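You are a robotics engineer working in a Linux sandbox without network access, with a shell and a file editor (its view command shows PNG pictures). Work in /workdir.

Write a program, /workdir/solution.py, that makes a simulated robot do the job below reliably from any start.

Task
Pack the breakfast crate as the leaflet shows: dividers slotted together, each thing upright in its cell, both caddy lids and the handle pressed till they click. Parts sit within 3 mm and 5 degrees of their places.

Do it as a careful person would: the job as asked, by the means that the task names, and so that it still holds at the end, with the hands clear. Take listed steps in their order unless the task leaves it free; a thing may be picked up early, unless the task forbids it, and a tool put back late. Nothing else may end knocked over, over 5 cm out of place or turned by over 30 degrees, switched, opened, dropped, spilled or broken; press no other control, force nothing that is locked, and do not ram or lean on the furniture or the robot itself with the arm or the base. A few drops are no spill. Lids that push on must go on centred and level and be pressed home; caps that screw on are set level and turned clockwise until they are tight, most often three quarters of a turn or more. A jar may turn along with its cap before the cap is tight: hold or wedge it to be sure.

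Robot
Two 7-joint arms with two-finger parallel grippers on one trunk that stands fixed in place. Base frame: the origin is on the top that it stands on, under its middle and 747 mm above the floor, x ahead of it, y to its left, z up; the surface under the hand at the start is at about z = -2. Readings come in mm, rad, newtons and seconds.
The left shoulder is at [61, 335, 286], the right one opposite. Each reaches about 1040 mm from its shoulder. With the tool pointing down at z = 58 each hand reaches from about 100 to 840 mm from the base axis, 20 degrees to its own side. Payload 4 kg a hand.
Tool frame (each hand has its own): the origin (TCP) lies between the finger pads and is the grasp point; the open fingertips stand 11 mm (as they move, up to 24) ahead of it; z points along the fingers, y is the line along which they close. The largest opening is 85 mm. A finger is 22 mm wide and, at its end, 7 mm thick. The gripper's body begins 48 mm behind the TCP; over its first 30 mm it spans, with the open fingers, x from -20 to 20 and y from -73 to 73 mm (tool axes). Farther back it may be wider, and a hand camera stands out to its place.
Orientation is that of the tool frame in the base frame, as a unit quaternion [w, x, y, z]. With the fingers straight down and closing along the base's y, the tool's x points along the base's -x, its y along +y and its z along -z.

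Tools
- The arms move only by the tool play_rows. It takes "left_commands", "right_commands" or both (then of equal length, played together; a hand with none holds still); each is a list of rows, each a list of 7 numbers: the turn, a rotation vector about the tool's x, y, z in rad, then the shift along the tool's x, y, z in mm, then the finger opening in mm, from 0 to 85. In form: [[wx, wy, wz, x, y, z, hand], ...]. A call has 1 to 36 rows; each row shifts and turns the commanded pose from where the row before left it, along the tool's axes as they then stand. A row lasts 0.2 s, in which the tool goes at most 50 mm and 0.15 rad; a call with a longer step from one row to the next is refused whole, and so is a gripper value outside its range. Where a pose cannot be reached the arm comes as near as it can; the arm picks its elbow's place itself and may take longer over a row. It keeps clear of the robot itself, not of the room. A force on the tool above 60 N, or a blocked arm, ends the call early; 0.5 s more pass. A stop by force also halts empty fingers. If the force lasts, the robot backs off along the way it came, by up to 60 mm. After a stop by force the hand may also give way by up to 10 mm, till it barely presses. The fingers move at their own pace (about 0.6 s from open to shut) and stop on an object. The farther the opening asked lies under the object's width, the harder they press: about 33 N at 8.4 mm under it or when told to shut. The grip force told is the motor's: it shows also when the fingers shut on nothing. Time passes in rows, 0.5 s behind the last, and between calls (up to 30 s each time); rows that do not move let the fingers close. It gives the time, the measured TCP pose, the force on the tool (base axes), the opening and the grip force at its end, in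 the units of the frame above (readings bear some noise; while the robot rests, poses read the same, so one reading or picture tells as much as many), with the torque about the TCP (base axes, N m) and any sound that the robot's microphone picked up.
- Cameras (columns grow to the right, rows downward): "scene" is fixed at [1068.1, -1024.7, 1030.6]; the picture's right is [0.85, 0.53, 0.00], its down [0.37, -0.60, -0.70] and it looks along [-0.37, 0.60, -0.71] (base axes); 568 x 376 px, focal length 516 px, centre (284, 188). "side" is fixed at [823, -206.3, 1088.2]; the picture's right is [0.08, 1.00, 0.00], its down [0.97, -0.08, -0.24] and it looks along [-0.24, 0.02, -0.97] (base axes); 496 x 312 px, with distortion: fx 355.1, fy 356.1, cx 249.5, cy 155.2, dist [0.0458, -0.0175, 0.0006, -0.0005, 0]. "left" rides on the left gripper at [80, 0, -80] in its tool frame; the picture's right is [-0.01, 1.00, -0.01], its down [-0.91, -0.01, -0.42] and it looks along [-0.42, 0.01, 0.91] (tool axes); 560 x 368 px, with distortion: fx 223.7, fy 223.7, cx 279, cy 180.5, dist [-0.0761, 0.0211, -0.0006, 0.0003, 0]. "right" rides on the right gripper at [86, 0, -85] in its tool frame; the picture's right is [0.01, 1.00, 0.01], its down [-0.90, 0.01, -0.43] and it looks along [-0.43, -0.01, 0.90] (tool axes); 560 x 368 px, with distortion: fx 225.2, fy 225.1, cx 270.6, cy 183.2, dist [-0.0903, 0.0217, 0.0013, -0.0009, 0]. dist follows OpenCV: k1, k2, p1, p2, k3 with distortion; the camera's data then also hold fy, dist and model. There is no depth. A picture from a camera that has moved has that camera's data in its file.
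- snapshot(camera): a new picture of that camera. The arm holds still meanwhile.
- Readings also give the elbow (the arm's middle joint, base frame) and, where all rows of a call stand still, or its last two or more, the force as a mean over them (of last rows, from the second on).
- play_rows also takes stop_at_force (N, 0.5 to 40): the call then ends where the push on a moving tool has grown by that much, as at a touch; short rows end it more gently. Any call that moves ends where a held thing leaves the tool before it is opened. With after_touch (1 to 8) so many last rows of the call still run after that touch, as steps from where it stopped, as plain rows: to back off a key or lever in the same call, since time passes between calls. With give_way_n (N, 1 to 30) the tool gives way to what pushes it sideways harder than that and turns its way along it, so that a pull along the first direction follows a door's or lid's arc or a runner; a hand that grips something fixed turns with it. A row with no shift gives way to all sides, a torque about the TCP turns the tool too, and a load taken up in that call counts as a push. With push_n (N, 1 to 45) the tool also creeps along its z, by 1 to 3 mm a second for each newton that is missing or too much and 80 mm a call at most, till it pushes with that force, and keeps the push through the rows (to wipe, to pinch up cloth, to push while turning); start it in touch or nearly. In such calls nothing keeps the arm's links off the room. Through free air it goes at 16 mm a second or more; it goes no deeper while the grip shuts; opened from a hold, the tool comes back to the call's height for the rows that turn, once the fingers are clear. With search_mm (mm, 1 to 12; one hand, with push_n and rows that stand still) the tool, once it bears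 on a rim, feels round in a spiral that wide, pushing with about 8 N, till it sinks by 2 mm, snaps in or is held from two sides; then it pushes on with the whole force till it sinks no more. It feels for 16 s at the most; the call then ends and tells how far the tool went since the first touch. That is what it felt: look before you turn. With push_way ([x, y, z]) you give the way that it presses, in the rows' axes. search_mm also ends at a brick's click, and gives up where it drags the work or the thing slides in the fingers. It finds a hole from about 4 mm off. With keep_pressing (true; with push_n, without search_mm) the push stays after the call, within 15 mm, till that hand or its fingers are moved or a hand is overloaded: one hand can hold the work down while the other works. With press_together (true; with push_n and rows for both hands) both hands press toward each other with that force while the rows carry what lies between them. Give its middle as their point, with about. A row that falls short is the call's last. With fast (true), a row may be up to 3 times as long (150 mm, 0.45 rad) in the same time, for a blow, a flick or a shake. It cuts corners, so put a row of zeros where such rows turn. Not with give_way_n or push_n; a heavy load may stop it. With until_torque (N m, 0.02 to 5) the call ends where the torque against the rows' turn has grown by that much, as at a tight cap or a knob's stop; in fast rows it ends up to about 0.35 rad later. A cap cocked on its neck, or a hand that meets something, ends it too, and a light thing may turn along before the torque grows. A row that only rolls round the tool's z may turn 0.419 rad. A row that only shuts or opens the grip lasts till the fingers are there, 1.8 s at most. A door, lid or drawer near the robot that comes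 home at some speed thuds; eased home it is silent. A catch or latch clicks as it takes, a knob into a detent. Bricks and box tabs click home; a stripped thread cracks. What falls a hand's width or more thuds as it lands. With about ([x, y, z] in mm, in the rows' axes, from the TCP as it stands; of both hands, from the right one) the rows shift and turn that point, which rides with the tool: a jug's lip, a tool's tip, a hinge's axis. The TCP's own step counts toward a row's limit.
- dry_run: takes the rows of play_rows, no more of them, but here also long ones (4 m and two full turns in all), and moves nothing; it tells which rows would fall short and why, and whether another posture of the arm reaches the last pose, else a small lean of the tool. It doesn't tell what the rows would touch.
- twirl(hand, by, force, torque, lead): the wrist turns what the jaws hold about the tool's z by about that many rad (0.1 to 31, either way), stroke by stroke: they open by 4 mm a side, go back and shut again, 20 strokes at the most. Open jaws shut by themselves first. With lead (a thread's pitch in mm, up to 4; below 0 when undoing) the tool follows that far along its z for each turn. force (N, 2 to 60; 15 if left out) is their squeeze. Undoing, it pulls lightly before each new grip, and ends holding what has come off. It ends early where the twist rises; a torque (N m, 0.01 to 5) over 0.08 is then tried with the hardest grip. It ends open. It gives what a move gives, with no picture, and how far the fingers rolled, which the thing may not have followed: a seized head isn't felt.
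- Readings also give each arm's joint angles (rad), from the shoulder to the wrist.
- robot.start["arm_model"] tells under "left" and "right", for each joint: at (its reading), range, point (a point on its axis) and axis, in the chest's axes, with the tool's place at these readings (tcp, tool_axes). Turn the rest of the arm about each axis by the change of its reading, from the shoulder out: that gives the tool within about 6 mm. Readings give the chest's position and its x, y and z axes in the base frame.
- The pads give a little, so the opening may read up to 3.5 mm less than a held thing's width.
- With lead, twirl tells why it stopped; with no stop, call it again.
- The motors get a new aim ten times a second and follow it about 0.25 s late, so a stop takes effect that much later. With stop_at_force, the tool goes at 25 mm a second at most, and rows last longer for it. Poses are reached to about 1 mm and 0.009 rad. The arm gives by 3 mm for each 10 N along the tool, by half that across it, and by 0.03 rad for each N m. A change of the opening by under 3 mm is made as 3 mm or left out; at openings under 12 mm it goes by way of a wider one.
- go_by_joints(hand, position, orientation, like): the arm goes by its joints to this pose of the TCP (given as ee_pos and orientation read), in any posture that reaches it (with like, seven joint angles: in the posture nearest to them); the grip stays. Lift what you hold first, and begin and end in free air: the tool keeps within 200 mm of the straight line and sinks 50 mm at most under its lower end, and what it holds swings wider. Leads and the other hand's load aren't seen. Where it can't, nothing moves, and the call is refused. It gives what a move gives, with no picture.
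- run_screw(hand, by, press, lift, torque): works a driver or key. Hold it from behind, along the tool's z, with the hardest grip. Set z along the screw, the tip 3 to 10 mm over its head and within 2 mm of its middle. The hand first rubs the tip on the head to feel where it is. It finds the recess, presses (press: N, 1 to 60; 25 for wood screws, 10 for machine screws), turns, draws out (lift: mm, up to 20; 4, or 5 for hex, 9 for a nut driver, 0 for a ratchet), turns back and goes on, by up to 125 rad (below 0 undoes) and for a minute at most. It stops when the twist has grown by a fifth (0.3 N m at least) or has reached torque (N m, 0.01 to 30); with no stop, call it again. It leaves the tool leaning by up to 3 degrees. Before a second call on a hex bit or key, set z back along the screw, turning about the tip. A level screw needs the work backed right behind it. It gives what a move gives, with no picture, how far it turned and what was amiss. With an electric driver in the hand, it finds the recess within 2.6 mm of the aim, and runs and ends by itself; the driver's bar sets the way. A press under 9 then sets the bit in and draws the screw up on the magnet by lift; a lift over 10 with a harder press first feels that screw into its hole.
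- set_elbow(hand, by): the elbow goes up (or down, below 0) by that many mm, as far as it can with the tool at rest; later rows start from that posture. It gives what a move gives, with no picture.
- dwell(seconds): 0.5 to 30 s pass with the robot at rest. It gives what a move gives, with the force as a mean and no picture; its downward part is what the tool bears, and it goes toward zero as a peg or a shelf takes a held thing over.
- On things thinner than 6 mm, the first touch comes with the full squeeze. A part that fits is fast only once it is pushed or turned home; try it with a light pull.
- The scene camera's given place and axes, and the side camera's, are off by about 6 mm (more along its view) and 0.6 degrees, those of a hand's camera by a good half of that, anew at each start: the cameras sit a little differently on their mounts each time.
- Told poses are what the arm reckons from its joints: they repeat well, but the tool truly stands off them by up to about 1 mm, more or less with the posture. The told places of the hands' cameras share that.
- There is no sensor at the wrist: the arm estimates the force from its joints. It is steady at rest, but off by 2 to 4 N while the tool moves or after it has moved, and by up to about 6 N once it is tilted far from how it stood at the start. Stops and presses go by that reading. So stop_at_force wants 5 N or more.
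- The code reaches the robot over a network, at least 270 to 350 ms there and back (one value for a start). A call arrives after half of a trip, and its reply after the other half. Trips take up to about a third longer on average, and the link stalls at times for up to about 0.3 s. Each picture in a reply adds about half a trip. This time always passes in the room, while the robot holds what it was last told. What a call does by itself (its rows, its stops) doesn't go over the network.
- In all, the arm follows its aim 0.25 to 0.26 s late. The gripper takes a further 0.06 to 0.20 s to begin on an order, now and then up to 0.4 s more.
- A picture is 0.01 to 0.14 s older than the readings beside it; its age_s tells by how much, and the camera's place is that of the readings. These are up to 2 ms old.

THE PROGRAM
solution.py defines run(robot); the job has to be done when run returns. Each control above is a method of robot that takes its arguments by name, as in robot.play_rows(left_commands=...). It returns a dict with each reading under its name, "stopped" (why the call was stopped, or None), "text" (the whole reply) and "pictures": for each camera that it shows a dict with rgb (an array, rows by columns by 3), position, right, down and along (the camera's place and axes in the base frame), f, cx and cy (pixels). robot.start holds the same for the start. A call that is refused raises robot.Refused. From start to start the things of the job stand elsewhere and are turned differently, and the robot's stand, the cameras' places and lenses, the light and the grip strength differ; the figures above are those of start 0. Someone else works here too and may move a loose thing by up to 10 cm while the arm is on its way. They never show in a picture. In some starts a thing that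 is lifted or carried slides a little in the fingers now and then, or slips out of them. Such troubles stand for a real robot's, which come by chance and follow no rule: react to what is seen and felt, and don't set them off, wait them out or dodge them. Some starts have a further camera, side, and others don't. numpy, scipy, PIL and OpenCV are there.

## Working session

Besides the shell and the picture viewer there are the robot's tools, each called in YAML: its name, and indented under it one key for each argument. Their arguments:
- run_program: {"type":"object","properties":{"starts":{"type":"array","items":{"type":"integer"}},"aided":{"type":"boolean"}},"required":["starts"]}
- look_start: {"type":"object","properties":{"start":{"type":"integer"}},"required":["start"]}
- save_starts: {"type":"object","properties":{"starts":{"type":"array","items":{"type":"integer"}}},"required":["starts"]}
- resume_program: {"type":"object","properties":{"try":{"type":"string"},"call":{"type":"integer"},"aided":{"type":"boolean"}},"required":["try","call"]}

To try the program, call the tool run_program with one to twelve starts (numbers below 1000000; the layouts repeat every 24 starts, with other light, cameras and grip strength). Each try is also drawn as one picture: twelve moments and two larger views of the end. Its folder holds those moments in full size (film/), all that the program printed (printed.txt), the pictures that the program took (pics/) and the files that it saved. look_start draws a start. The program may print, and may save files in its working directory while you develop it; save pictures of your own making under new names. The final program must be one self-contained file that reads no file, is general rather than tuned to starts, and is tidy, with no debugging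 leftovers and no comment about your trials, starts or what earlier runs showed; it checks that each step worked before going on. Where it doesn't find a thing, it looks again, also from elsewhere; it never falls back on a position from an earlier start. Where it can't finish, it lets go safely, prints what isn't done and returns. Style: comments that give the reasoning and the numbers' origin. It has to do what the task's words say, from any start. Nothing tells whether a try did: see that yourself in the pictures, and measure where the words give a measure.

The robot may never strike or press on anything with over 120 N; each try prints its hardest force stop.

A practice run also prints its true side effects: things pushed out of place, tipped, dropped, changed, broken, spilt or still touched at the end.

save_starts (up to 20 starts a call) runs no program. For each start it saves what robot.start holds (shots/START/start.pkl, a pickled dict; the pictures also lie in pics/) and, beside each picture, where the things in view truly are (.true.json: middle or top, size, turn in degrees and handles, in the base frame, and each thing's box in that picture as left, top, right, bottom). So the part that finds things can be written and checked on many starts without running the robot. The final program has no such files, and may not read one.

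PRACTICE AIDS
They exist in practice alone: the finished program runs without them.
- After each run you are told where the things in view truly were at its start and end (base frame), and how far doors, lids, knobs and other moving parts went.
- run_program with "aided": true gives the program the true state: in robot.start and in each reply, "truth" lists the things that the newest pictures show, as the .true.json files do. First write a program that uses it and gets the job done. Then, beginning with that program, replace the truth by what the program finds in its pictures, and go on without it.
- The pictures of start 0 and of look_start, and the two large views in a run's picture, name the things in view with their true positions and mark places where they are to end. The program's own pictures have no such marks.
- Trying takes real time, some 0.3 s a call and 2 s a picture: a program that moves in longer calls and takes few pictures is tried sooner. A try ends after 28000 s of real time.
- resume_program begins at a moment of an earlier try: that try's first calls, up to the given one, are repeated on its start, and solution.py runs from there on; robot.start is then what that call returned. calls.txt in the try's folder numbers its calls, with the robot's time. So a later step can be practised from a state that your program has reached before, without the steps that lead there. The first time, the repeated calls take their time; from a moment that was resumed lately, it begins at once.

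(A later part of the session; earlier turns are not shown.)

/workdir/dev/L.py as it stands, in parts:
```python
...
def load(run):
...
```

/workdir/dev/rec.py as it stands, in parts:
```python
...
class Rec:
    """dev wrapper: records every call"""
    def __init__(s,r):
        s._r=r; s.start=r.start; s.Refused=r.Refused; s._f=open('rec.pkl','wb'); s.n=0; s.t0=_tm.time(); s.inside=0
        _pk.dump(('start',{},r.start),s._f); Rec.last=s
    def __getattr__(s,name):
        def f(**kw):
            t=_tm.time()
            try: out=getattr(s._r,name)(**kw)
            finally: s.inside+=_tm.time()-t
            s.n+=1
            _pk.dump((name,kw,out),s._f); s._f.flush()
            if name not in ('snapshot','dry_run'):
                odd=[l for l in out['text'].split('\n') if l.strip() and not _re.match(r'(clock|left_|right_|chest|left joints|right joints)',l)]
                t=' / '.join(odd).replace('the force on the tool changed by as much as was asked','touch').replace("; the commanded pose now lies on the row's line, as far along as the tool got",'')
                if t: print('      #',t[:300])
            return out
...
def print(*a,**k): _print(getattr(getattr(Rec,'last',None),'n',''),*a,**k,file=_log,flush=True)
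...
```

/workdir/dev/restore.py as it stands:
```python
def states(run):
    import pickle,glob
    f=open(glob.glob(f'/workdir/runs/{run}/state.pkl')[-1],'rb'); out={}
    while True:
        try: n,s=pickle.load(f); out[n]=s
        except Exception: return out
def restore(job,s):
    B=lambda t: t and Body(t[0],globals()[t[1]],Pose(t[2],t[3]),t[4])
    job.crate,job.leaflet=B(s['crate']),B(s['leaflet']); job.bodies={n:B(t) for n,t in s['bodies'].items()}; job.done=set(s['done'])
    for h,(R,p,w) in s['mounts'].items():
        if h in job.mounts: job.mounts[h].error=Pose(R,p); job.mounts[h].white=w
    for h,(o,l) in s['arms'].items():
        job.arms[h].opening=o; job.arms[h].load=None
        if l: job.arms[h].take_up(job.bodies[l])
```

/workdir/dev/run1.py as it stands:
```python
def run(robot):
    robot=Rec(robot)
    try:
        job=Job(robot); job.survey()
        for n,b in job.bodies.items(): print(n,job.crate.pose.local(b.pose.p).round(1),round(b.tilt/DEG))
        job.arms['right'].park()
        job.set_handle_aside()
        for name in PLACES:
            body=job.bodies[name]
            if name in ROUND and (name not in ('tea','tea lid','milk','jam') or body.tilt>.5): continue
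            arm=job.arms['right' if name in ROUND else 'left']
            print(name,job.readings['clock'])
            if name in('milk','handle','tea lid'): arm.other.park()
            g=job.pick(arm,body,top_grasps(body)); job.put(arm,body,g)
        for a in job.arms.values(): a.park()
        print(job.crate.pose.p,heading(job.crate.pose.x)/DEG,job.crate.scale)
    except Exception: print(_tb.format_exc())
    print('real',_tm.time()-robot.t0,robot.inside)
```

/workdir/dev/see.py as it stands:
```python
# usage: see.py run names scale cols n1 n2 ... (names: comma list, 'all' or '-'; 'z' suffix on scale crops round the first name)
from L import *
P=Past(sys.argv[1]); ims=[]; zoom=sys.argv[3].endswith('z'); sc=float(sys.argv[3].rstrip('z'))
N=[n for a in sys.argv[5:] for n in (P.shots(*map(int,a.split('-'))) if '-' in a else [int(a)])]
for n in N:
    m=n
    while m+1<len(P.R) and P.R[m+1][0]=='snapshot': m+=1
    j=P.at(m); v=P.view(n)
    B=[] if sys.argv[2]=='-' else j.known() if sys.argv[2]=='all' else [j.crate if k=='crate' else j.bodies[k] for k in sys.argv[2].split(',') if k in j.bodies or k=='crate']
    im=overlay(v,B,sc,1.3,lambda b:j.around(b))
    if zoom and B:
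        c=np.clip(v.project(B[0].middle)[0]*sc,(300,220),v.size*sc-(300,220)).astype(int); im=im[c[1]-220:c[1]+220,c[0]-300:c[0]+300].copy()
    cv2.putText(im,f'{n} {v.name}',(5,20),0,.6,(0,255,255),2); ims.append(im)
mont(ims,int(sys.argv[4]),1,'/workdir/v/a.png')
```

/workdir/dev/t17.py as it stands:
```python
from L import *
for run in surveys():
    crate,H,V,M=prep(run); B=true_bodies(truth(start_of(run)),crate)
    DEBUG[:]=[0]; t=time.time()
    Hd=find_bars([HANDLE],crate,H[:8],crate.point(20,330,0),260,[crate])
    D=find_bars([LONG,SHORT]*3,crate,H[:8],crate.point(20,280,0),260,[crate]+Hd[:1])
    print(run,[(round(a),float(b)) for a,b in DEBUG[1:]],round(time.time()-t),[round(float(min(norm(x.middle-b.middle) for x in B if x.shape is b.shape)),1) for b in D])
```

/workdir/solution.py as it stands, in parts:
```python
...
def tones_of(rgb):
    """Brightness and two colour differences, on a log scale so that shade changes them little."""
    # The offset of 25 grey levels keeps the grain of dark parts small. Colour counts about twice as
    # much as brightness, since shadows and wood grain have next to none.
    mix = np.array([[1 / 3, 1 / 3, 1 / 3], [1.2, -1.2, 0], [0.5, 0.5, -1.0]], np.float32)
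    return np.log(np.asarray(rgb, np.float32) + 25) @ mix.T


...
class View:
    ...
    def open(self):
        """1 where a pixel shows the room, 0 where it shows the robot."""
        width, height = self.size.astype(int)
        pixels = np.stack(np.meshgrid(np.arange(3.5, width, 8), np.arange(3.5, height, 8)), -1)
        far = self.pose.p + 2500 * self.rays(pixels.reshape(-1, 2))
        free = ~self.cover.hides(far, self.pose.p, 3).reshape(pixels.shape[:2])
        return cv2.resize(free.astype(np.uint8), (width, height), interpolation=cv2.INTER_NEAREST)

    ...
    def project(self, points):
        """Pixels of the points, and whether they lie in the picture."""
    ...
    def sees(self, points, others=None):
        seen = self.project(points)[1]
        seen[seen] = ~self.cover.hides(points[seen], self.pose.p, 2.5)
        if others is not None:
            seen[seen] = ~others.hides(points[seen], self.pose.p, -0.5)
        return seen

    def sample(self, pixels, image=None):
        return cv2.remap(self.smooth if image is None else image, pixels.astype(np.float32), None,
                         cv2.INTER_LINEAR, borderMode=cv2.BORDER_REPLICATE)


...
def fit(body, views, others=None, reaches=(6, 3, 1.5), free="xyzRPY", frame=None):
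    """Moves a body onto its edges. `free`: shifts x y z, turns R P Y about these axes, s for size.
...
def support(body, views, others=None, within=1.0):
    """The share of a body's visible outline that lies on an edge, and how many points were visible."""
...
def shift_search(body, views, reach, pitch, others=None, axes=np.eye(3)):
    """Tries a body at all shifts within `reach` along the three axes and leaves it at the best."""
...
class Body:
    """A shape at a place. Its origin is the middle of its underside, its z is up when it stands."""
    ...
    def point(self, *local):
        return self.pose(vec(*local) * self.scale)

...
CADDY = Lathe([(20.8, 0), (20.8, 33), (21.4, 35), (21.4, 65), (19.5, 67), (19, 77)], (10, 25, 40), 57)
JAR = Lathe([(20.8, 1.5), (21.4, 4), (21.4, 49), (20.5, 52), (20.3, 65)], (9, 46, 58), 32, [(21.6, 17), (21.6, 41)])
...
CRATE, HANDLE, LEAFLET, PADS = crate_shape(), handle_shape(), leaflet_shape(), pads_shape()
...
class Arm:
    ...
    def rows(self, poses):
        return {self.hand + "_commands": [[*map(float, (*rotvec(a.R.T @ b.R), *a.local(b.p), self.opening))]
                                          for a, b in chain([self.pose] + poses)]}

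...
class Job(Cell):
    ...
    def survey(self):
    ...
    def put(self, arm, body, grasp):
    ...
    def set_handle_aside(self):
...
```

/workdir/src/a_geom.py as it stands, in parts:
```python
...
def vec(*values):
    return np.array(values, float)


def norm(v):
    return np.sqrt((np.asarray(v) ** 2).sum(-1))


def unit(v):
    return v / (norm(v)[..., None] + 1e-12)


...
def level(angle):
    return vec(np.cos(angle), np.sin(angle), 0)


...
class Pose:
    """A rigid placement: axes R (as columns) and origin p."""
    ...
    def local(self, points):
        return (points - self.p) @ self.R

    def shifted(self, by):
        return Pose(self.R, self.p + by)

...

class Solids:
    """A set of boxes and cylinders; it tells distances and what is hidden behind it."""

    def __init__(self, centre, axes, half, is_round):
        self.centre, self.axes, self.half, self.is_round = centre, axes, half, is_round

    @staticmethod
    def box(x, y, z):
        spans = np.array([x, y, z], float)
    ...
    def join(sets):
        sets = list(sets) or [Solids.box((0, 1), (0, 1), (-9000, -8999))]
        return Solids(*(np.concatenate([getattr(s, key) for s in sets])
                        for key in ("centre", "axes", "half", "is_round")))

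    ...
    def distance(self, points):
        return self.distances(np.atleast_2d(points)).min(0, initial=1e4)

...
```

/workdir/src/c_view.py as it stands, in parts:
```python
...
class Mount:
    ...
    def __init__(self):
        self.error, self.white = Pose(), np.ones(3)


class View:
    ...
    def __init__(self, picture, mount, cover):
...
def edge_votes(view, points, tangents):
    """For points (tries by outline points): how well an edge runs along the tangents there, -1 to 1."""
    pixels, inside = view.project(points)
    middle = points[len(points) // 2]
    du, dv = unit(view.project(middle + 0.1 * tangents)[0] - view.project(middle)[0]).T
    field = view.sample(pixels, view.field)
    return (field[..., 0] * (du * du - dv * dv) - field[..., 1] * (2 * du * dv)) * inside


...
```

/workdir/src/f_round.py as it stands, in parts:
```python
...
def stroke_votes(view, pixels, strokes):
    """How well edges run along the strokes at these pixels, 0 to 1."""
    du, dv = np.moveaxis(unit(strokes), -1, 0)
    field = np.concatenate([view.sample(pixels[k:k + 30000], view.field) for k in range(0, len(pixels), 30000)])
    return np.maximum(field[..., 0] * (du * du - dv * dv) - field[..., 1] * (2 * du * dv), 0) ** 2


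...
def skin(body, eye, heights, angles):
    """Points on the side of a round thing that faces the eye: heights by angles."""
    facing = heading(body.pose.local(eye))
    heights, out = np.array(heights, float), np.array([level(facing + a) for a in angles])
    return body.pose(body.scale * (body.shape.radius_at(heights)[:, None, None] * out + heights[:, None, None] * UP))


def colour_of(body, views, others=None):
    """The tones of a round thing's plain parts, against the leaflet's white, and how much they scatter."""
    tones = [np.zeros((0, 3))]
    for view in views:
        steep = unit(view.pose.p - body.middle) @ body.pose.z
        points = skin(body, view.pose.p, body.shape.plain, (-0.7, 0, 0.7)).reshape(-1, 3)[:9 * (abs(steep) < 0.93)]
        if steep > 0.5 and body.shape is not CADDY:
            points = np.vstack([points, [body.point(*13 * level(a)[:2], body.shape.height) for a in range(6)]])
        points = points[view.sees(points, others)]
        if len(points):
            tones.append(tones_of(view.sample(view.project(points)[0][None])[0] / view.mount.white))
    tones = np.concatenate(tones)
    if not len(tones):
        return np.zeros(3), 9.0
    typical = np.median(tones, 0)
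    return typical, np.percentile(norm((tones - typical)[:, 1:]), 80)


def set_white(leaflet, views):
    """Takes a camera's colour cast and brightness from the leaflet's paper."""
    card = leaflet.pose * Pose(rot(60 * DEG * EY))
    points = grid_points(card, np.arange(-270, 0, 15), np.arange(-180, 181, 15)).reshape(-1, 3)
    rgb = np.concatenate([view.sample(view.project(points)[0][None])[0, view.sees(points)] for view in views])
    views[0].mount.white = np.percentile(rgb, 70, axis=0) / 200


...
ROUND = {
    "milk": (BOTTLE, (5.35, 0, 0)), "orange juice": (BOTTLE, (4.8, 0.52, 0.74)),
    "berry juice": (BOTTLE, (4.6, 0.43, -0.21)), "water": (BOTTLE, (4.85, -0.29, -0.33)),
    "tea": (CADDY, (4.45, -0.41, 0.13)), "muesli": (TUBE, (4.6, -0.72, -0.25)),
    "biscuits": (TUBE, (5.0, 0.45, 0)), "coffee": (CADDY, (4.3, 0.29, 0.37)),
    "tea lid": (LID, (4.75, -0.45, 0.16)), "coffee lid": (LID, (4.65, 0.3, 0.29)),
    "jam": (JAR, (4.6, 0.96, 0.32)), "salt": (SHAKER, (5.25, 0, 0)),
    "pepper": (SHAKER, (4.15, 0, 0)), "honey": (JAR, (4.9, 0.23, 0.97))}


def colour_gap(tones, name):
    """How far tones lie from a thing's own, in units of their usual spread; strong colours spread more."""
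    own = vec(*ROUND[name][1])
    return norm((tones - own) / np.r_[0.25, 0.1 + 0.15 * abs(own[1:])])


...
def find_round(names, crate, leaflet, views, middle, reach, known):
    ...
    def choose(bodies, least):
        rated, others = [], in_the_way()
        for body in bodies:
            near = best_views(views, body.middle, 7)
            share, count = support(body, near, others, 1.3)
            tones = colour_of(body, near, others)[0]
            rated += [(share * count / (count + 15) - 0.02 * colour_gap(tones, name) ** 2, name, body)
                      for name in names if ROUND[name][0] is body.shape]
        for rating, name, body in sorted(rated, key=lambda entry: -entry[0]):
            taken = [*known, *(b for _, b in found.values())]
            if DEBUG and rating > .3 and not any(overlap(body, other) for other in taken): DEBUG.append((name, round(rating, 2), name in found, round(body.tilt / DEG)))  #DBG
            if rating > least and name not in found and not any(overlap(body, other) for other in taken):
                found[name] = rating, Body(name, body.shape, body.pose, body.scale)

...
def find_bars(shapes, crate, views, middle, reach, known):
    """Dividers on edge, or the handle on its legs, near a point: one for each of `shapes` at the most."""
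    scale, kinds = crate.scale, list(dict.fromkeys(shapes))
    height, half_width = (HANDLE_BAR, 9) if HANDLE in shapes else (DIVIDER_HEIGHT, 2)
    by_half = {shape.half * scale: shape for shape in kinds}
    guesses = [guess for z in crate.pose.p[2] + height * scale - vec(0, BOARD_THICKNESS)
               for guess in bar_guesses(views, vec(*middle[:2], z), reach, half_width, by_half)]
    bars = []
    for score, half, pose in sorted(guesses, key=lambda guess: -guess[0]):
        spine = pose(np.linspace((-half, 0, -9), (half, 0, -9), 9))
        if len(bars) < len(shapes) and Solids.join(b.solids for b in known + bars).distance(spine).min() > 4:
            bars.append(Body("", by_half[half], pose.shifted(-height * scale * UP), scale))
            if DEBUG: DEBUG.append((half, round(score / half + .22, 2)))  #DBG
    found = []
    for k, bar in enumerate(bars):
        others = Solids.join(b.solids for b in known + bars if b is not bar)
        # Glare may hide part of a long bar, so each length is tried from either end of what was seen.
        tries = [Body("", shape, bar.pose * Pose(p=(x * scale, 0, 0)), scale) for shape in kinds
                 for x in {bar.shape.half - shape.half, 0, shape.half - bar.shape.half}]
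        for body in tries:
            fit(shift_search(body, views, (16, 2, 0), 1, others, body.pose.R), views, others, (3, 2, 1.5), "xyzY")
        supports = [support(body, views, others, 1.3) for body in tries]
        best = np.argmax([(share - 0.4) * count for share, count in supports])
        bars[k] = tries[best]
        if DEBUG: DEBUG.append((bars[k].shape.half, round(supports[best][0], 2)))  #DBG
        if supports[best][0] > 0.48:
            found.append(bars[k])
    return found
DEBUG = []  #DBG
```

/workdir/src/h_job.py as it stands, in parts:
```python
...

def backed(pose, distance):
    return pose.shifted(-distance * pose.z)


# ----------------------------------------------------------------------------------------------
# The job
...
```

```bash
cd /workdir && python - <<'EOF'
p='/workdir/src/f_round.py'; s=open(p).read()
a=s.index('def colour_of'); b=s.index('def set_white')
s=s[:a]+'''def plain_spots(body, eye):
    """Points at which a part shows its own colour to the eye."""
    if not isinstance(body.shape, Lathe):
        side = np.sign(body.pose.local(eye)[1])
        return np.array([body.point(x, 2 * side, body.shape.height - 8) for x in (-75, -45, -15, 15, 45, 75)])
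    steep = unit(eye - body.middle) @ body.pose.z
    flank = skin(body, eye, body.shape.plain, (-0.7, 0, 0.7)).reshape(-1, 3)
    top = np.array([body.point(*13 * level(a)[:2], body.shape.height) for a in range(6)])
    return np.vstack([flank[:9 * (abs(steep) < 0.93)], top[:6 * (steep > 0.5 and body.shape is not CADDY)]])


def colour_of(body, views, others=None):
    """A part's tones against the leaflet's white; None if none of its plain parts is in sight."""
    tones = []
    for view in views:
        points = plain_spots(body, view.pose.p)
        rgb = view.sample(view.project(points)[0][None])[0, view.sees(points, others)]
        tones += list(tones_of(rgb / view.mount.white))
    return np.median(tones, 0) if tones else None


'''+s[b:]
s=s.replace('''    own = vec(*ROUND[name][1])
    return norm((tones - own) / np.r_[0.25, 0.1 + 0.15 * abs(own[1:])])
''','''    own = vec(*ROUND[name][1] if name in ROUND else WOODS["handle" if name == "handle" else "divider"])
    return 1.5 if tones is None else norm((tones - own) / np.r_[0.25, 0.1 + 0.15 * abs(own[1:])])


def rating(body, views, others, name=None):
    """How surely the pictures show this part here: 0.6 to 0.9 where it is, mostly below 0.4 elsewhere."""
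    share, count = support(body, views, others, 1.3)
    return share * count / (count + 5) - 0.02 * colour_gap(colour_of(body, views, others), name or body.name) ** 2
''').replace('''"honey": (JAR, (4.9, 0.23, 0.97))}
''','''"honey": (JAR, (4.9, 0.23, 0.97))}
WOODS = {"divider": (4.3, 0.2, 0.35), "handle": (4.85, 0.3, 0.3)}
''').replace('''            share, count = support(body, near, others, 1.3)
            tones = colour_of(body, near, others)[0]
            rated += [(share * count / (count + 15) - 0.02 * colour_gap(tones, name) ** 2, name, body)
                      for name in names if ROUND[name][0] is body.shape]
        for rating, name, body in sorted(rated, key=lambda entry: -entry[0]):''','''            rated += [(rating(body, near, others, name), name, body) for name in names if ROUND[name][0] is body.shape]
        for value, name, body in sorted(rated, key=lambda entry: -entry[0]):''').replace("DEBUG and rating > .3","DEBUG and value > .3").replace("(name, round(rating, 2), name in found","(name, round(value, 2), name in found").replace("if rating > least and","if value > least and").replace("found[name] = rating, Body","found[name] = value, Body")
a=s.index('    bars = []'); b=s.index('DEBUG = []')
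s=s[:a]+'''    bars = []
    for _, half, pose in sorted(guesses, key=lambda guess: -guess[0]):
        spine = pose(np.linspace((-0.7 * half, 0, -9), (0.7 * half, 0, -9), 9))
        if len(bars) < len(shapes) + 3 and Solids.join(b.solids for b in known + bars).distance(spine).min() > 9:
            bars.append(Body("handle" if HANDLE in shapes else "", by_half[half], backed(pose, height * scale), scale))
    for k, bar in enumerate(bars):
        others = Solids.join(b.solids for b in known + bars[:len(shapes)] if b is not bar)
        # Glare may hide part of a long bar, so each length is tried from either end of what was seen.
        tries = [Body(bar.name, shape, bar.pose * Pose(p=(x * scale, 0, 0)), scale) for shape in kinds
                 for x in {bar.shape.half - shape.half, 0, shape.half - bar.shape.half}]
        for body in tries:
            fit(shift_search(body, views, (16, 2, 0), 1, others, body.pose.R), views, others, (5, 3), "xyzY")
            fit(body, views, others, (4, 2, 1.5), "xyzPY", Pose(body.pose.R, body.middle))
        bars[k] = max(tries, key=lambda b: np.prod(vec(*support(b, views, others, 1.3)) - (0.4, 0)))
        bars[k].rating = rating(bars[k], views, others)
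        if DEBUG: DEBUG.append((bars[k].shape.half, round(bars[k].rating, 2))); print(colour_of(bars[k], views, others), end='')  #DBG
    bars = sorted((bar for bar in bars if bar.rating > 0.45), key=lambda bar: -bar.rating)
    return [bar for shape in kinds for bar in [b for b in bars if b.shape is shape][:shapes.count(shape)]]
'''+s[b:]
open(p,'w').write(s)
p='/workdir/src/h_job.py'; s=open(p).read()
t='''def backed(pose, distance):
    return pose.shifted(-distance * pose.z)


'''
s=s.replace(t,''); open(p,'w').write(s)
p='/workdir/src/a_geom.py'; s=open(p).read()
s=s.replace('class Solids:',t+'class Solids:'); open(p,'w').write(s)
EOF
cat src/*.py dev/rec.py dev/run1.py > solution.py; cd dev; sed -i 's/\[LONG,SHORT\]\*3/[LONG]*2+[SHORT]*3/' t17.py; python t17.py | sed 's/None//g' | cut -c1-520
```

```text
[4.65 0.36 0.26][4.86 0.25 0.31][4.26 0.29 0.37][4.17 0.3  0.37][4.25 0.3  0.37][4.86 0.26 0.53][4.2  0.3  0.36][4.38 0.29 0.37][5.04 0.25 0.48][ 4.95  0.03 -0.05]005_start0 [(132, 0.81), (132, 0.78), (132, 0.38), (88, 0.86), (118, 0.73), (88, 0.79), (88, 0.27), (118, 0.78), (88, 0.81), (88, 0.15), (88, -0.0)] 6 [1.2, 1.1, 1.4, 1.2, 1.4]
[4.61 0.43 0.37][4.01 0.35 0.53][4.12 0.35 0.54][3.77 0.34 0.44][4.02 0.35 0.53][3.95 0.35 0.51][4.68 0.36 0.56][4.72 0.12 0.08][4.11 0.36 0.53]007_start2 [(132, 0.84), (132, 0.84), (88, 0.81), (88, 0.76), (118, 0.65), (88, 0.8), (118, 0.74), (88, 0.24), (88, 0.2), (118, 0.68)] 6 [0.6, 2.6, 0.8, 1.2, 1.2]
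[4.87 0.52 0.44][4.57 0.55 0.5 ][4.17 0.38 0.48][4.17 0.39 0.49][4.02 0.38 0.44][4.16 0.4  0.48][4.87 0.29 0.54][4.29 0.39 0.51][4.89 0.12 0.04][5.18 0.28 0.51]006_start7 [(132, 0.81), (132, 0.35), (88, 0.84), (88, 0.76), (118, 0.6), (118, 0.74), (118, 0.4), (88, 0.82), (88, 0.18), (118, 0.02)] 5 [0.3, 1.4, 0.6, 0.7, 0.6]
[4.77 0.45 0.52][4.34 0.44 0.64][4.63 0.45 0.62][4.52 0.44 0.64][4.08 0.42 0.55][4.23 0.43 0.6 ][4.55 0.18 0.18][4.31 0.11 0.13][5.21 0.29 0.6 ]006_start10 [(132, 0.79), (132, 0.82), (88, 0.72), (88, 0.69), (88, 0.68), (118, 0.56), (118, 0.7), (88, 0.34), (118, 0.42), (88, -0.07)] 5 [0.7, 2.7, 0.4, 0.8, 0.4]
[4.82 0.22 0.35][4.48 0.25 0.52][4.48 0.26 0.53][4.09 0.26 0.49][4.42 0.26 0.54][4.46 0.25 0.54][5.17 0.24 0.45][5.01 0.19 0.39][ 4.62 -0.09  0.04]006_start12 [(132, 0.73), (132, 0.68), (118, 0.7), (88, 0.81), (118, 0.75), (88, 0.69), (88, 0.8), (118, 0.22), (88, -0.01), (88, 0.03)] 5 [0.7, 1.3, 1.0, 0.9, 0.9]
[4.89 0.23 0.39][4.7  0.22 0.33][4.2  0.26 0.37][4.3  0.28 0.41][4.28 0.27 0.39][4.28 0.28 0.39][4.42 0.27 0.42][4.87 0.11 0.31][5.21 0.1  0.33][5.09 0.11 0.3 ]006_start13 [(132, 0.8), (132, 0.46), (118, 0.76), (88, 0.85), (88, 0.85), (118, 0.82), (88, 0.82), (88, 0.15), (88, -0.06), (88, 0.11)] 4 [0.7, 2.7, 0.6, 0.6, 0.4]
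[4.76 0.38 0.57][4.22 0.43 0.48][4.05 0.39 0.44][5.   0.28 0.49][4.21 0.42 0.47][4.25 0.41 0.48][4.04 0.39 0.44][4.74 0.04 0.07][5.13 0.29 0.53]006_start15 [(132, 0.78), (132, 0.82), (88, 0.61), (118, 0.59), (118, 0.28), (88, 0.69), (88, 0.8), (118, 0.73), (88, 0.19), (88, 0.11)] 5 [0.4, 2.3, 0.6, 0.5, 0.3]
[4.67 0.35 0.46][4.82 0.14 0.11][4.2  0.41 0.48][4.08 0.4  0.45][4.78 0.41 0.32][4.01 0.4  0.42][4.07 0.41 0.45][4.26 0.42 0.5 ][5.25 0.34 0.3 ][5.2  0.37 0.31]006_start19 [(132, 0.81), (132, 0.33), (88, 0.77), (88, 0.54), (88, 0.18), (118, 0.72), (118, 0.73), (88, 0.74), (88, -0.09), (88, -0.06)] 4 [0.9, 1.0, 1.1, 1.1, 4.5]
```

run_program:
  starts: [2]

```text
start 2: the program ran to its end; ended at 94 s after 62 calls; force stops 0; side effects: none; picture: runs/008_start2/film.png
truly, at the start (base frame, mm): long divider middle [600.0, 228.0, 24.0], turned -12.0 degrees; long divider middle [627.0, 241.0, 24.0], turned -13.0 degrees; short divider middle [580.0, 128.0, 24.0], turned -12.0 degrees; short divider middle [586.0, 162.0, 24.0], turned -12.0 degrees; short divider middle [593.0, 195.0, 24.0], turned -12.0 degrees; milk bottle middle [455.0, -307.0, 58.0], turned 149.0 degrees; orange juice bottle middle [598.0, -499.0, 50.0], turned -169.0 degrees; berry juice bottle middle [338.0, -177.0, 50.0], turned 180.0 degrees; water bottle middle [403.0, -449.0, 50.0], turned 64.0 degrees; tea caddy middle [452.0, -213.0, 40.0], turned -3.0 degrees; muesli tube middle [370.0, -270.0, 47.0], turned -123.0 degrees; biscuit tube middle [631.0, -193.0, 47.0], turned -115.0 degrees; coffee caddy middle [518.0, -314.0, 40.0], turned 172.0 degrees; jam jar middle [480.0, -478.0, 26.0], turned -36.0 degrees; salt shaker middle [349.0, -338.0, 38.0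], turned 174.0 degrees; pepper shaker middle [565.0, -256.0, 38.0], turned 26.0 degrees
truly, at the end (base frame, mm): long divider middle [600.0, 228.0, 24.0], turned -12.0 degrees; long divider middle [627.0, 241.0, 24.0], turned -13.0 degrees; short divider middle [580.0, 128.0, 24.0], turned -12.0 degrees; short divider middle [586.0, 162.0, 24.0], turned -12.0 degrees; short divider middle [593.0, 195.0, 24.0], turned -12.0 degrees; milk bottle middle [455.0, -307.0, 58.0], turned 149.0 degrees; orange juice bottle middle [598.0, -499.0, 50.0], turned -169.0 degrees; berry juice bottle middle [338.0, -177.0, 50.0], turned 180.0 degrees; water bottle middle [403.0, -449.0, 50.0], turned 64.0 degrees; tea caddy middle [452.0, -213.0, 40.0], turned -3.0 degrees; muesli tube middle [370.0, -270.0, 47.0], turned -123.0 degrees; biscuit tube middle [631.0, -193.0, 47.0], turned -115.0 degrees; coffee caddy middle [518.0, -314.0, 40.0], turned 172.0 degrees; jam jar middle [480.0, -478.0, 26.0], turned -36.0 degrees; salt shaker middle [349.0, -338.0, 38.0], turned 174.0 degrees; pepper shaker middle [565.0, -256.0, 38.0], turned 26.0 degrees
```

```bash
cd /workdir && tail -22 runs/008_start2/log.txt | cut -c1-200
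```

```text
                       crate.point(-20, -220, 0), 470, self.known())
  File "solution.py", line 1030, in find_round
    choose(standing, 0.55)
    ~~~~~~^^^^^^^^^^^^^^^^
  File "solution.py", line 1012, in choose
    rated += [(rating(body, near, others, name), name, body) for name in names if ROUND[name][0] is body.shape]
               ~~~~~~^^^^^^^^^^^^^^^^^^^^^^^^^^
  File "solution.py", line 961, in rating
    return share * count / (count + 5) - 0.02 * colour_gap(colour_of(body, views, others), name or body.name) ** 2
                                                           ~~~~~~~~~^^^^^^^^^^^^^^^^^^^^^
  File "solution.py", line 927, in colour_of
    rgb = view.sample(view.project(points)[0][None])[0, view.sees(points, others)]
          ~~~~~~~~~~~^^^^^^^^^^^^^^^^^^^^^^^^^^^^^^^
  File "solution.py", line 348, in sample
    return cv2.remap(self.smooth if image is None else image, pixels.astype(np.float32), None,
           ~~~~~~~~~^^^^^^^^^^^^^^^^^^^^^^^^^^^^^^^^^^^^^^^^^^^^^^^^^^^^^^^^^^^^^^^^^^^^^^^^^^
                     cv2.INTER_LINEAR, borderMode=cv2.BORDER_REPLICATE)
                     ^^^^^^^^^^^^^^^^^^^^^^^^^^^^^^^^^^^^^^^^^^^^^^^^^^
cv2.error: OpenCV(4.12.0) /io/opencv/modules/imgproc/src/imgwarp.cpp:1703: error: (-215:Assertion failed) !_map1.empty() in function 'remap'


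62 real 89.5306966304779 72.20794773101807
```

```bash
cd /workdir && python - <<'EOF'
p='/workdir/src/c_view.py'; s=open(p).read()
s=s.replace('''        return cv2.remap(self.smooth if image is None else image, pixels.astype(np.float32), None,
                         cv2.INTER_LINEAR, borderMode=cv2.BORDER_REPLICATE)
''','''        """The picture at a table of pixels. OpenCV takes tables of 1 to 32767 rows."""
        if not pixels.size:
            return np.zeros(pixels.shape[:2] + (3,))
        return np.concatenate([cv2.remap(self.smooth if image is None else image, np.float32(pixels[k:k + 30000]), None,
                                         cv2.INTER_LINEAR, borderMode=cv2.BORDER_REPLICATE)
                               for k in range(0, len(pixels), 30000)])
''')
open(p,'w').write(s)
p='/workdir/src/f_round.py'; s=open(p).read()
s=s.replace("    field = np.concatenate([view.sample(pixels[k:k + 30000], view.field) for k in range(0, len(pixels), 30000)])\n","    field = view.sample(pixels, view.field)\n")
s=s.replace("; print(colour_of(bars[k], views, others), end='')","").replace('''WOODS = {"divider": (4.3, 0.2, 0.35), "handle": (4.85, 0.3, 0.3)}''','''WOODS = {"divider": (4.2, 0.35, 0.48), "handle": (4.75, 0.37, 0.42)}''')
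open(p,'w').write(s)
p='/workdir/dev/rec.py'; s=open(p).read()
s=s.replace("""    def __init__(s,r):
        s._r=r; s.start=r.start;""","""    def __init__(s,r):
        s.old=[]
        if RESUME:
            f=open(f'/workdir/runs/{RESUME[0]}/rec.pkl','rb'); s.old=[_pk.load(f) for _ in range(RESUME[1]+1)]
        s._r=r; s.start=s.old[0][2] if RESUME else r.start;""").replace("_pk.dump(('start',{},r.start),s._f)","_pk.dump(('start',{},s.start),s._f)")
s=s.replace("""            try: out=getattr(s._r,name)(**kw)
            finally: s.inside+=_tm.time()-t
""","""            try:
                if s.n+1<len(s.old): assert s.old[s.n+1][0]==name; out=s.old[s.n+1][2]
                else: out=getattr(s._r,name)(**kw)
            except s.Refused as e:
                s.n+=1; _pk.dump((name,kw,{'text':str(e)}),s._f); print('      # REFUSED',name,str(e)[:200]); raise
            finally: s.inside+=_tm.time()-t
""")
s+='''
def _begin(robot):
    job=Job(robot)
    if RESUME and RESUME[2]=='state':
        for r in robot.old[1:]:
            _pk.dump(r,robot._f); robot.n+=1
            if 'left_ee_pos' in r[2]: job.readings=r[2]
        S=states(RESUME[0]); restore(job,S[min([k for k in S if k>=RESUME[1]] or [max(S)])])
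    else: job.survey()
    return job
'''
open(p,'w').write(s)
p='/workdir/dev/run1.py'; s=open(p).read()
s=s.replace("job=Job(robot); job.survey()","job=_begin(robot)").replace("            body=job.bodies[name]\n","            body=job.bodies[name]\n            if name in job.done: continue\n").replace("job.put(arm,body,g)","job.put(arm,body,g); job.done.add(name)").replace("        job.set_handle_aside()","        if not job.done: job.set_handle_aside()")
open(p,'w').write(s)
EOF
cat > mk.sh <<'EOF'
#!/bin/bash
# mk.sh runner [run call mode]
cd /workdir
{ cat src/*.py; if [ -n "$2" ]; then echo "RESUME=('$2',$3,'${4:-state}')"; else echo "RESUME=None"; fi; cat dev/restore.py dev/rec.py dev/$1.py; } > solution.py
cd /tmp && python -c "import sys; sys.path.insert(0,'/workdir'); sys.dont_write_bytecode=True; import solution"
EOF
chmod +x mk.sh; ./mk.sh run1 008_start2 62 replay
```

```text
(no output)
```

resume_program:
  try: "008_start2"
  call: 62

```text
start 2: the program ran to its end; ended at 604 s after 323 calls; force stops 0; side effects: none; picture: runs/009_start2/film.png
truly, at the start (base frame, mm): long divider middle [600.0, 228.0, 24.0], turned -12.0 degrees; long divider middle [627.0, 241.0, 24.0], turned -13.0 degrees; short divider middle [580.0, 128.0, 24.0], turned -12.0 degrees; short divider middle [586.0, 162.0, 24.0], turned -12.0 degrees; short divider middle [593.0, 195.0, 24.0], turned -12.0 degrees; milk bottle middle [455.0, -307.0, 58.0], turned 149.0 degrees; orange juice bottle middle [598.0, -499.0, 50.0], turned -169.0 degrees; berry juice bottle middle [338.0, -177.0, 50.0], turned 180.0 degrees; water bottle middle [403.0, -449.0, 50.0], turned 64.0 degrees; tea caddy middle [452.0, -213.0, 40.0], turned -3.0 degrees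; muesli tube middle [370.0, -270.0, 47.0], turned -123.0 degrees; biscuit tube middle [631.0, -193.0, 47.0], turned -115.0 degrees; coffee caddy middle [518.0, -314.0, 40.0], turned 172.0 degrees; jam jar middle [480.0, -478.0, 26.0], turned -36.0 degrees; salt shaker middle [349.0, -338.0, 38.0], turned 174.0 degrees; pepper shaker middle [565.0, -256.0, 38.0], turned 26.0 degrees
truly, at the end (base frame, mm): long divider middle [485.0, -35.0, 30.0], turned -102.0 degrees; long divider middle [542.0, -47.0, 30.0], turned -102.0 degrees; short divider middle [526.0, 16.0, 30.0], turned -12.0 degrees; short divider middle [514.0, -41.0, 30.0], turned -12.0 degrees; short divider middle [501.0, -98.0, 30.0], turned -12.0 degrees; milk bottle middle [439.0, -115.0, 64.0], turned 178.0 degrees; orange juice bottle middle [598.0, -499.0, 50.0], turned -169.0 degrees; berry juice bottle middle [338.0, -177.0, 50.0], turned 180.0 degrees; water bottle middle [403.0, -449.0, 50.0], turned 64.0 degrees; tea caddy middle [498.0, -124.0, 46.0], turned 4.0 degrees; muesli tube middle [370.0, -270.0, 47.0], turned -123.0 degrees; biscuit tube middle [632.0, -194.0, 47.0], turned -115.0 degrees; coffee caddy middle [518.0, -314.0, 40.0], turned 172.0 degrees; jam jar middle [554.0, -138.0, 40.0], turned 32.0 degrees; salt shaker middle [349.0, -338.0, 38.0], turned 174.0 degrees; pepper shaker middle [565.0, -256.0, 38.0], turned 26.0 degrees
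```

```bash
cd /workdir && tail -n +21 runs/009_start2/log.txt | grep -v "anchor\|# stopped in row.*touch$" | sed 's/array//g; s/  */ /g' | cut -c1-200
```

```text
66 rated left 1 [12. 67.9] 45 [ 0. 0. 127.] [-0. -0. -1.]
69 pick look [-1.09 -0.27 -0. ] [ 0.76 106. ]
73 down False [0.2 0.21 0.5 ] [ 0.1 -0.8 1.2] 45.1
76 grip 16.3 15.6 [-0.5 -0.1 0.8] 32.9
81 set True [0.18 0.99 1.4 ] [0.3 0.1 0.28] [-1.9 0.1 1.7]
84 long divider 1 153.5
84 rated left 30 [8.3 2.3] 11 [ 0. 0. 62.] [-0. 0. -1.]
88 pick look [-0.27 -0.2 -0. ] [ 0.95 86. ]
92 down False [ 0.11 -0.12 0.37] [ 0. -0.2 0.5] 10.8
95 grip 3.6 3.9 [0.2 0.3 0.9] 29.2
96 rated left 2 [11. 36.] 16 [ 0. 0. 62.] [ 0.01 -0. -1. ]
102 free [-0.26 -0.12 -0.18] [ 0.53 0.03 -0.09]
102 in hand [ 0.88 -0.49 0.83] [-0.11 -0.33 -0.23] [([ 0.94, 44. ]), ([ 0.76, 97. ])]
106 free [-0.28 -0.08 -0.23] [ 0.63 0.04 -0.05]
106 in hand [-0.08 -0.1 -0.38] [-0. 0.07 0.04] [([ 0.88, 44. ]), ([ 0.91, 97. ])]
109 set True [ 0.35 0.49 -0.78] [-0.1 0.4 1.3] [-0.25, 0.06, 0.01] 0
110 push 10 [ 0.63 0.72 -0.78] [-0.8 3.1 10. ] [-0.24, 0.13, 0.01] 0
111 push 20 [ 0.96 1.27 -0.67] [-2.5 4.5 19.8] [-0.05, 0.13, 0.03] 0
116 after [ 1.15 0.87 -3.82] [ 0.54 -0.19 -0.01] [([ 0.74, 60. ]), ([ 0.88, 52. ])]
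116 long divider 2 201.9
116 rated left 30 [15. 16.1] 16 [ 0. 0. 43.] [-0. 0. -1.]
119 pick look [0.4 1.45 0. ] [ 0.95 108. ]
123 down False [ 0.2 -0.02 -0.14] [-0.5 0.3 0.8] 15.6
124 grip 3.6 3.9 [-0.6 0.3 0.9] 28.6
125 rated left 2 [14.6 19.4] 16 [ 0. 0. 43.] [ 0. 0. -1.]
129 free [-0.1 0.16 0.16] [ 0.2 0.15 -0.13]
129 in hand [-0.55 -0.56 2.46] [ 0. -0.19 -0.1 ] [([ 0.94, 37. ]), ([ 0.79, 77. ])]
133 free [-0.27 -0.09 0.01] [-0.4 0.19 -0.23]
133 in hand [ 0.07 -0.47 -0.72] [-0.04 -0.08 0.09] [([ 0.87, 31. ]), ([ 0.86, 78. ])]
136 set False [ 0.4 -0.52 -1.09] [-2.1 2.4 8.7] [-0.27, 0.06, 0.06] 0
137 push 10 [ 0.45 -0.3 -1.09] [-2.8 3.1 10.3] [-0.13, 0.04, 0.09] 0
138 push 20 [ 0.66 0. -1.1 ] [-5. 5.1 20.8] [-0.15, 0.19, 0.05] 0
143 after [ 1.79 1.03 -5.41] [ 1.1 -0.01 -0.17] [([ 0.87, 83. ]), ([ 0.9, 31. ])]
143 short divider 1 242.9
143 rated left 18 [15. 11.5] 16 [ 0. 0. 43.] [-0. 0. -1.]
146 pick look [0.29 0.2 0. ] [ 0.94 74. ]
149 down False [ 0.04 0.07 -0.24] [-0.1 0.8 1.6] 15.6
150 grip 3.6 3.9 [-0.4 0.6 1.3] 29.0
151 rated left 2 [14.8 15.5] 16 [ 0. 0. 43.] [-0.01 0. -1. ]
157 free [ 0.03 0.39 -0.4 ] [-0.13 0.06 0.11]
157 in hand [-0.85 0.74 0.75] [-0. -0.05 -0.11] [([ 0.8, 31. ]), ([ 0.75, 65. ])]
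161 free [-0.01 0.44 -0.39] [-0.1 0.05 0.03]
161 in hand [ 0.14 -0.02 0.08] [-0.02 -0.16 -0.01] [([ 0.77, 31. ]), ([ 0.81, 63. ])]
164 set True [ 0.61 -1.11 -0.2 ] [-0.5 1.5 2.7] [-0.22, 0.0, 0.1] 0
165 push 10 [ 0.75 -1.37 -0.2 ] [-1.3 2.2 9.7] [-0.19, 0.25, 0.03] 0
166 push 20 [ 1.09 -1.53 -0.31] [-4.6 5.6 18.9] [-0.15, 0.1, 0.03] 0
171 after [ 0.55 0.02 -0.47] [ 0.56 0.1 -0.27] [([ 0.9, 74. ]), ([ 0.75, 37. ])]
171 short divider 2 285.3
171 rated left 18 [15. 11.3] 16 [ 0. 0. 43.] [-0. 0. -1.]
174 pick look [0.02 0.33 0. ] [ 0.91 86. ]
178 down False [-0.21 0.04 -0.07] [0.6 0.4 0.8] 16.1
179 grip 3.6 3.9 [0.2 1.2 1.5] 28.4
180 rated left 2 [14.8 15.5] 16 [ 0. 0. 43.] [ 0. -0. -1.]
186 free [ 0.14 0.19 -0.11] [ 0.09 -0.31 -0.39]
186 in hand [-0.81 0.71 -0.62] [-0.03 0.06 -0.22] [([ 0.86, 39. ]), ([ 0.65, 68. ])]
190 free [ 0.14 -0.07 0.03] [-0.21 -0.31 -0.43]
190 in hand [-0.25 -0.03 1.12] [-0.01 0.09 0.14] [([ 0.82, 39. ]), ([ 0.69, 67. ])]
193 set True [-0.74 -0.16 0.14] [-1.3 1. 2.8] [-0.16, -0.13, 0.1] 0
194 push 10 [-0.11 -0.33 0.14] [-3. 2.1 9.8] [-0.19, -0.34, 0.14] 0
195 push 20 [ 0.3 -0.37 0.24] [-5.8 5.1 20.7] [-0.04, 0.1, 0.08] 0
200 after [ 0.55 -0.34 -0.23] [-0.16 0.19 -0.16] [([ 0.91, 74. ]), ([ 0.7, 51. ])]
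200 short divider 3 325.5
200 rated left 36 [14.9 18.5] 16 [ 0. 0. 43.] [-0. 0. -1.]
203 pick look [0.43 0.02 0. ] [ 0.91 86. ]
207 down False [-0.35 0.15 0.29] [ 0.1 -0.3 2.2] 16.3
210 grip 3.6 3.9 [-0.7 -0.7 1.7] 29.1
211 rated left 2 [14.8 15.2] 16 [ 0. 0. 43.] [-0.01 -0. -1. ]
215 free [ 0.01 0.91 -0.22] [2.14 0.14 0.16]
215 in hand [-0.92 1.13 -0.99] [ 0.05 -0.11 -0.13] [([ 0.79, 41. ]), ([ 0.92, 62. ])]
219 free [-0.19 1.26 -0.34] [2.64 0.24 0.19]
219 in hand [-0.19 -0.39 -0.37] [-0.13 0.14 -0.01] [([ 0.79, 39. ]), ([ 0.88, 65. ])]
222 set False [ 0.44 0.82 -1.75] [0.1 2.2 9. ] [-0.1, 0.35, 0.06] 0
223 push 10 [ 0.67 0.65 -1.85] [-0.4 2.8 9.8] [-0.13, 0.35, 0.04] 0
224 push 20 [ 1.1 0.44 -1.85] [-3.4 4.1 20.4] [-0.09, 0.26, 0.08] 0
229 after [ 1.02 0.15 -0.4 ] [ 0.34 -0.39 0.03] [([ 0.93, 74. ]), ([ 0.72, 49. ])]
229 milk 365.5
231 rated right 46 [10.6 38.2] 46 [ 0. 0. 118.] [ 0. 0. -1.]
234 pick look [0.23 0.02 0. ] [ 0.84 66. ]
238 down False [-0.54 -0.29 -0.18] [-1.3 0.4 0.8] 46.4
241 grip 28.8 28.5 [-0.8 -0.4 1.9] 31.0
242 rated right 34 [10.7 50.6] 38 [ 0. 0. 118.] [-0.01 0. -1. ]
248 free [0.17 0.12 0.14] [-0.25 0. 0.04]
248 in hand [-0.17 1.04 -0.27] [-0. -0.21 0.08] [([ 0.9, 52. ]), ([ 0.71, 59. ])]
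252 free [0.1 0.07 0.06] [-0.25 0.01 0.08]
252 in hand [ 0.1 0.08 -0.01] [-0.01 -0. -0.03] [([ 0.91, 50. ]), ([ 0.75, 58. ])]
255 set True [ 0.8 -0.77 -0.73] [-1.1 0.9 0.7] [-0.19, -0.03, 0.12] 0
260 after [ 0.98 -0.34 -0.79] [-0.02 -0.09 0.45] [([ 0.94, 66. ]), ([ 0.76, 55. ])]
260 tea 412.0
260 rated right 46 [10.6 20.4] 60 [ 0. 0. 74.] [ 0. 0. -1.]
263 pick look [ 0.34 -0.08 0. ] [ 0.72 64. ]
266 down False [ 0.22 0.25 -0.07] [-0.4 -0.2 0.8] 60.0
267 grip 41.5 41.8 [-0.5 -0.3 1.4] 27.3
268 rated right 22 [10.4 9.3] 52 [ 0. 0. 74.] [ 0. 0. -1.]
272 free [-0.48 -0.73 -0.3 ] [-0.3 0.16 0.01]
272 in hand [ 0.52 1.04 -0.04] [ 0.37 -1.42 -0.08] [([ 0.84, 52. ]), ([ 0.81, 52. ])]
276 free [-0.18 -0.01 -0.11] [0.19 0.08 0.05]
276 in hand [0.64 0.69 0.07] [ 0.08 -0.35 0.14] [([ 0.84, 50. ]), ([ 0.75, 51. ])]
279 set True [-0.19 0.39 -0. ] [-1.4 -0.3 1.7] [0.08, -0.08, 0.15] 0
284 after [ 3.17 -0.02 -0.72] [-0.12 -4.38 -0.2 ] [([ 0.83, 57. ]), ([ 0.64, 42. ])]
284 tea lid 443.4
286 rated right 34 [6.6 1.1] 60 [ 0. 0. 25.] [ 0.04 -0.03 -1. ]
289 pick look [0.13 0.46 0.01] [ 0.79 42. ]
293 down False [0.62 0.42 0.06] [-1.6 0.4 1.4] 60.4
296 grip 42.4 42.0 [-0.9 -0.7 1.3] 29.1
297 rated right 20 [7.6 2.4] 52 [ 0. 0. 25.] [ 0.07 0. -1. ]
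303 free [0.22 0.13 0.01] [ 0.01 -0.38 0. ]
303 in hand [ 3.02 -2.28 4.36] [-2.56 -1.39 0.06] [([ 0.79, 24. ]), ([ 0.27, 23. ])]
307 free [-0.28 1.8 -1.88] [ 3.75 -1.16 0.05]
307 in hand [-1. 0.73 -0.77] [0.81 0.36 0. ] [([ 0.75, 24. ]), ([ 0.2, 23. ])]
310 set True [ 0.37 -1.18 9.77] [-0.2 0.7 0.4] [-0.14, -0.1, 0.14] 0
311 push 10 [ 0.43 -2.09 8.82] [-0.5 0.5 9. ] [-0.17, 0.06, 0.06] 0
312 push 20 [ 1.51 -3.25 8.43] [-2.1 -0.5 18.6] [-0.16, -0.01, -0.02] 0
313 push 30 [ 1.84 -3.86 -1.14] [-4.4 -3.1 28.4] [0.13, -0.01, 0.17] 0
314 # heard: snap
314 push 45 [ 3.7 -3.51 -22.5 ] [-10.4 -4. 44.6] [0.48, 0.24, 0.41] 0
319 after [ 4.43 -0.63 -22.53] [ 8.16 -3.91 0.08] [([ 0.7, 31. ]), ([ 0.37, 28. ])]
319 jam 499.6
319 rated right 46 [10.5 15.1] 60 [ 0. 0. 68.] [ 0. 0. -1.]
322 pick look [-0.05 -0.53 0. ] [ 0.92 80. ]
326 down False [-0.23 0.56 0.2 ] [-1.1 0. -0.1] 60.4
329 grip 39.6 41.8 [-1.1 0.4 -1. ] 25.8
330 rated right 29 [8.3 4.1] 52 [ 0. 0. 68.] [-0. -0.01 -1. ]
334 free [0.38 0.31 0.3 ] [0.28 0.07 0.01]
334 in hand [-0.02 0.83 -0.84] [-0.7 -0.52 -0.13] [([ 0.92, 56. ]), ([ 0.8, 50. ])]
338 free [0.45 0.31 0.25] [ 0.39 -0.23 0.02]
338 in hand [0.37 0.17 0.11] [0.18 0.18 0.11] [([ 0.94, 57. ]), ([ 0.74, 59. ])]
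341 set True [ 1.41 -0.51 -1.36] [-1.5 -1.2 0.2] [0.33, -0.01, 0.16] 0
346 after [ 1.65 -1.21 -1.09] [-1.19 0.03 0.04] [([ 0.85, 81. ]), ([ 0.8, 53. ])]
346 handle 536.7
348 rated left 2 [11.9 95.1] 45 [ 0. 0. 127.] [-0. 0.01 -1. ]
351 pick look [1.64 0.19 0. ] [ 0.81 104. ]
355 down False [-0.13 0.31 -0.4 ] [-0.9 -0.2 1.2] 44.9
358 grip 16.3 15.6 [-1.5 1.3 1.1] 31.9
359 rated left 2 [11.6 66.9] 26 [ 0. 0. 127.] [ 0. 0. -1.]
365 free [-0.78 -1.09 0.16] [-0.6 -0.16 0.23]
365 in hand [ 0.1 -0.82 -0.66] [-0.02 -0.16 -0.14] [([ 0.82, 44. ]), ([ 0.83, 117. ])]
369 free [ 0.19 -0.76 0.01] [-0.46 0.13 -0.24]
369 in hand [-0.94 -1.51 0.42] [-0.08 -0.39 -0.01] [([ 0.69, 49. ]), ([ 0.84, 139. ])]
372 set False [-0.07 0.07 -0.57] [-2.1 0.7 7.7] [-0.05, 0.07, 0.07] 0
373 push 10 [ 0.02 0.13 -0.76] [-2.4 0.9 8.5] [-0.03, 0.05, 0.07] 0
374 # heard: snap
374 push 20 [-0.59 0.28 -1.48] [-4. 4.6 18.3] [-0.07, 0.14, -0.02] 0
375 push 30 [ 1.37 1.68 -12.59] [-5.9 4.7 22.5] [-0.45, -0.29, -0.1] 0
376 push 45 [ 4.78 5.82 -42.22] [-6.4 2.7 34.6] [-0.31, -0.09, 0.07] 0
381 after [ 0.1 -0.11 -44.77] [-0.2 0.3 -0.06] [([ 0.51, 92. ]), ([ 0.39, 148. ])]
385 [510.47959839 -40.01768062 3.41229992] -11.863496566666498 0.9758006170757899
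385 real 666.4869565963745 637.9521317481995
```

```bash
cd /workdir/dev && python see.py 009_start2 "tea,tea lid,handle" 2.2z 3 283 284 289 306 307 318 319 380 381
```

```text
(no output)
```

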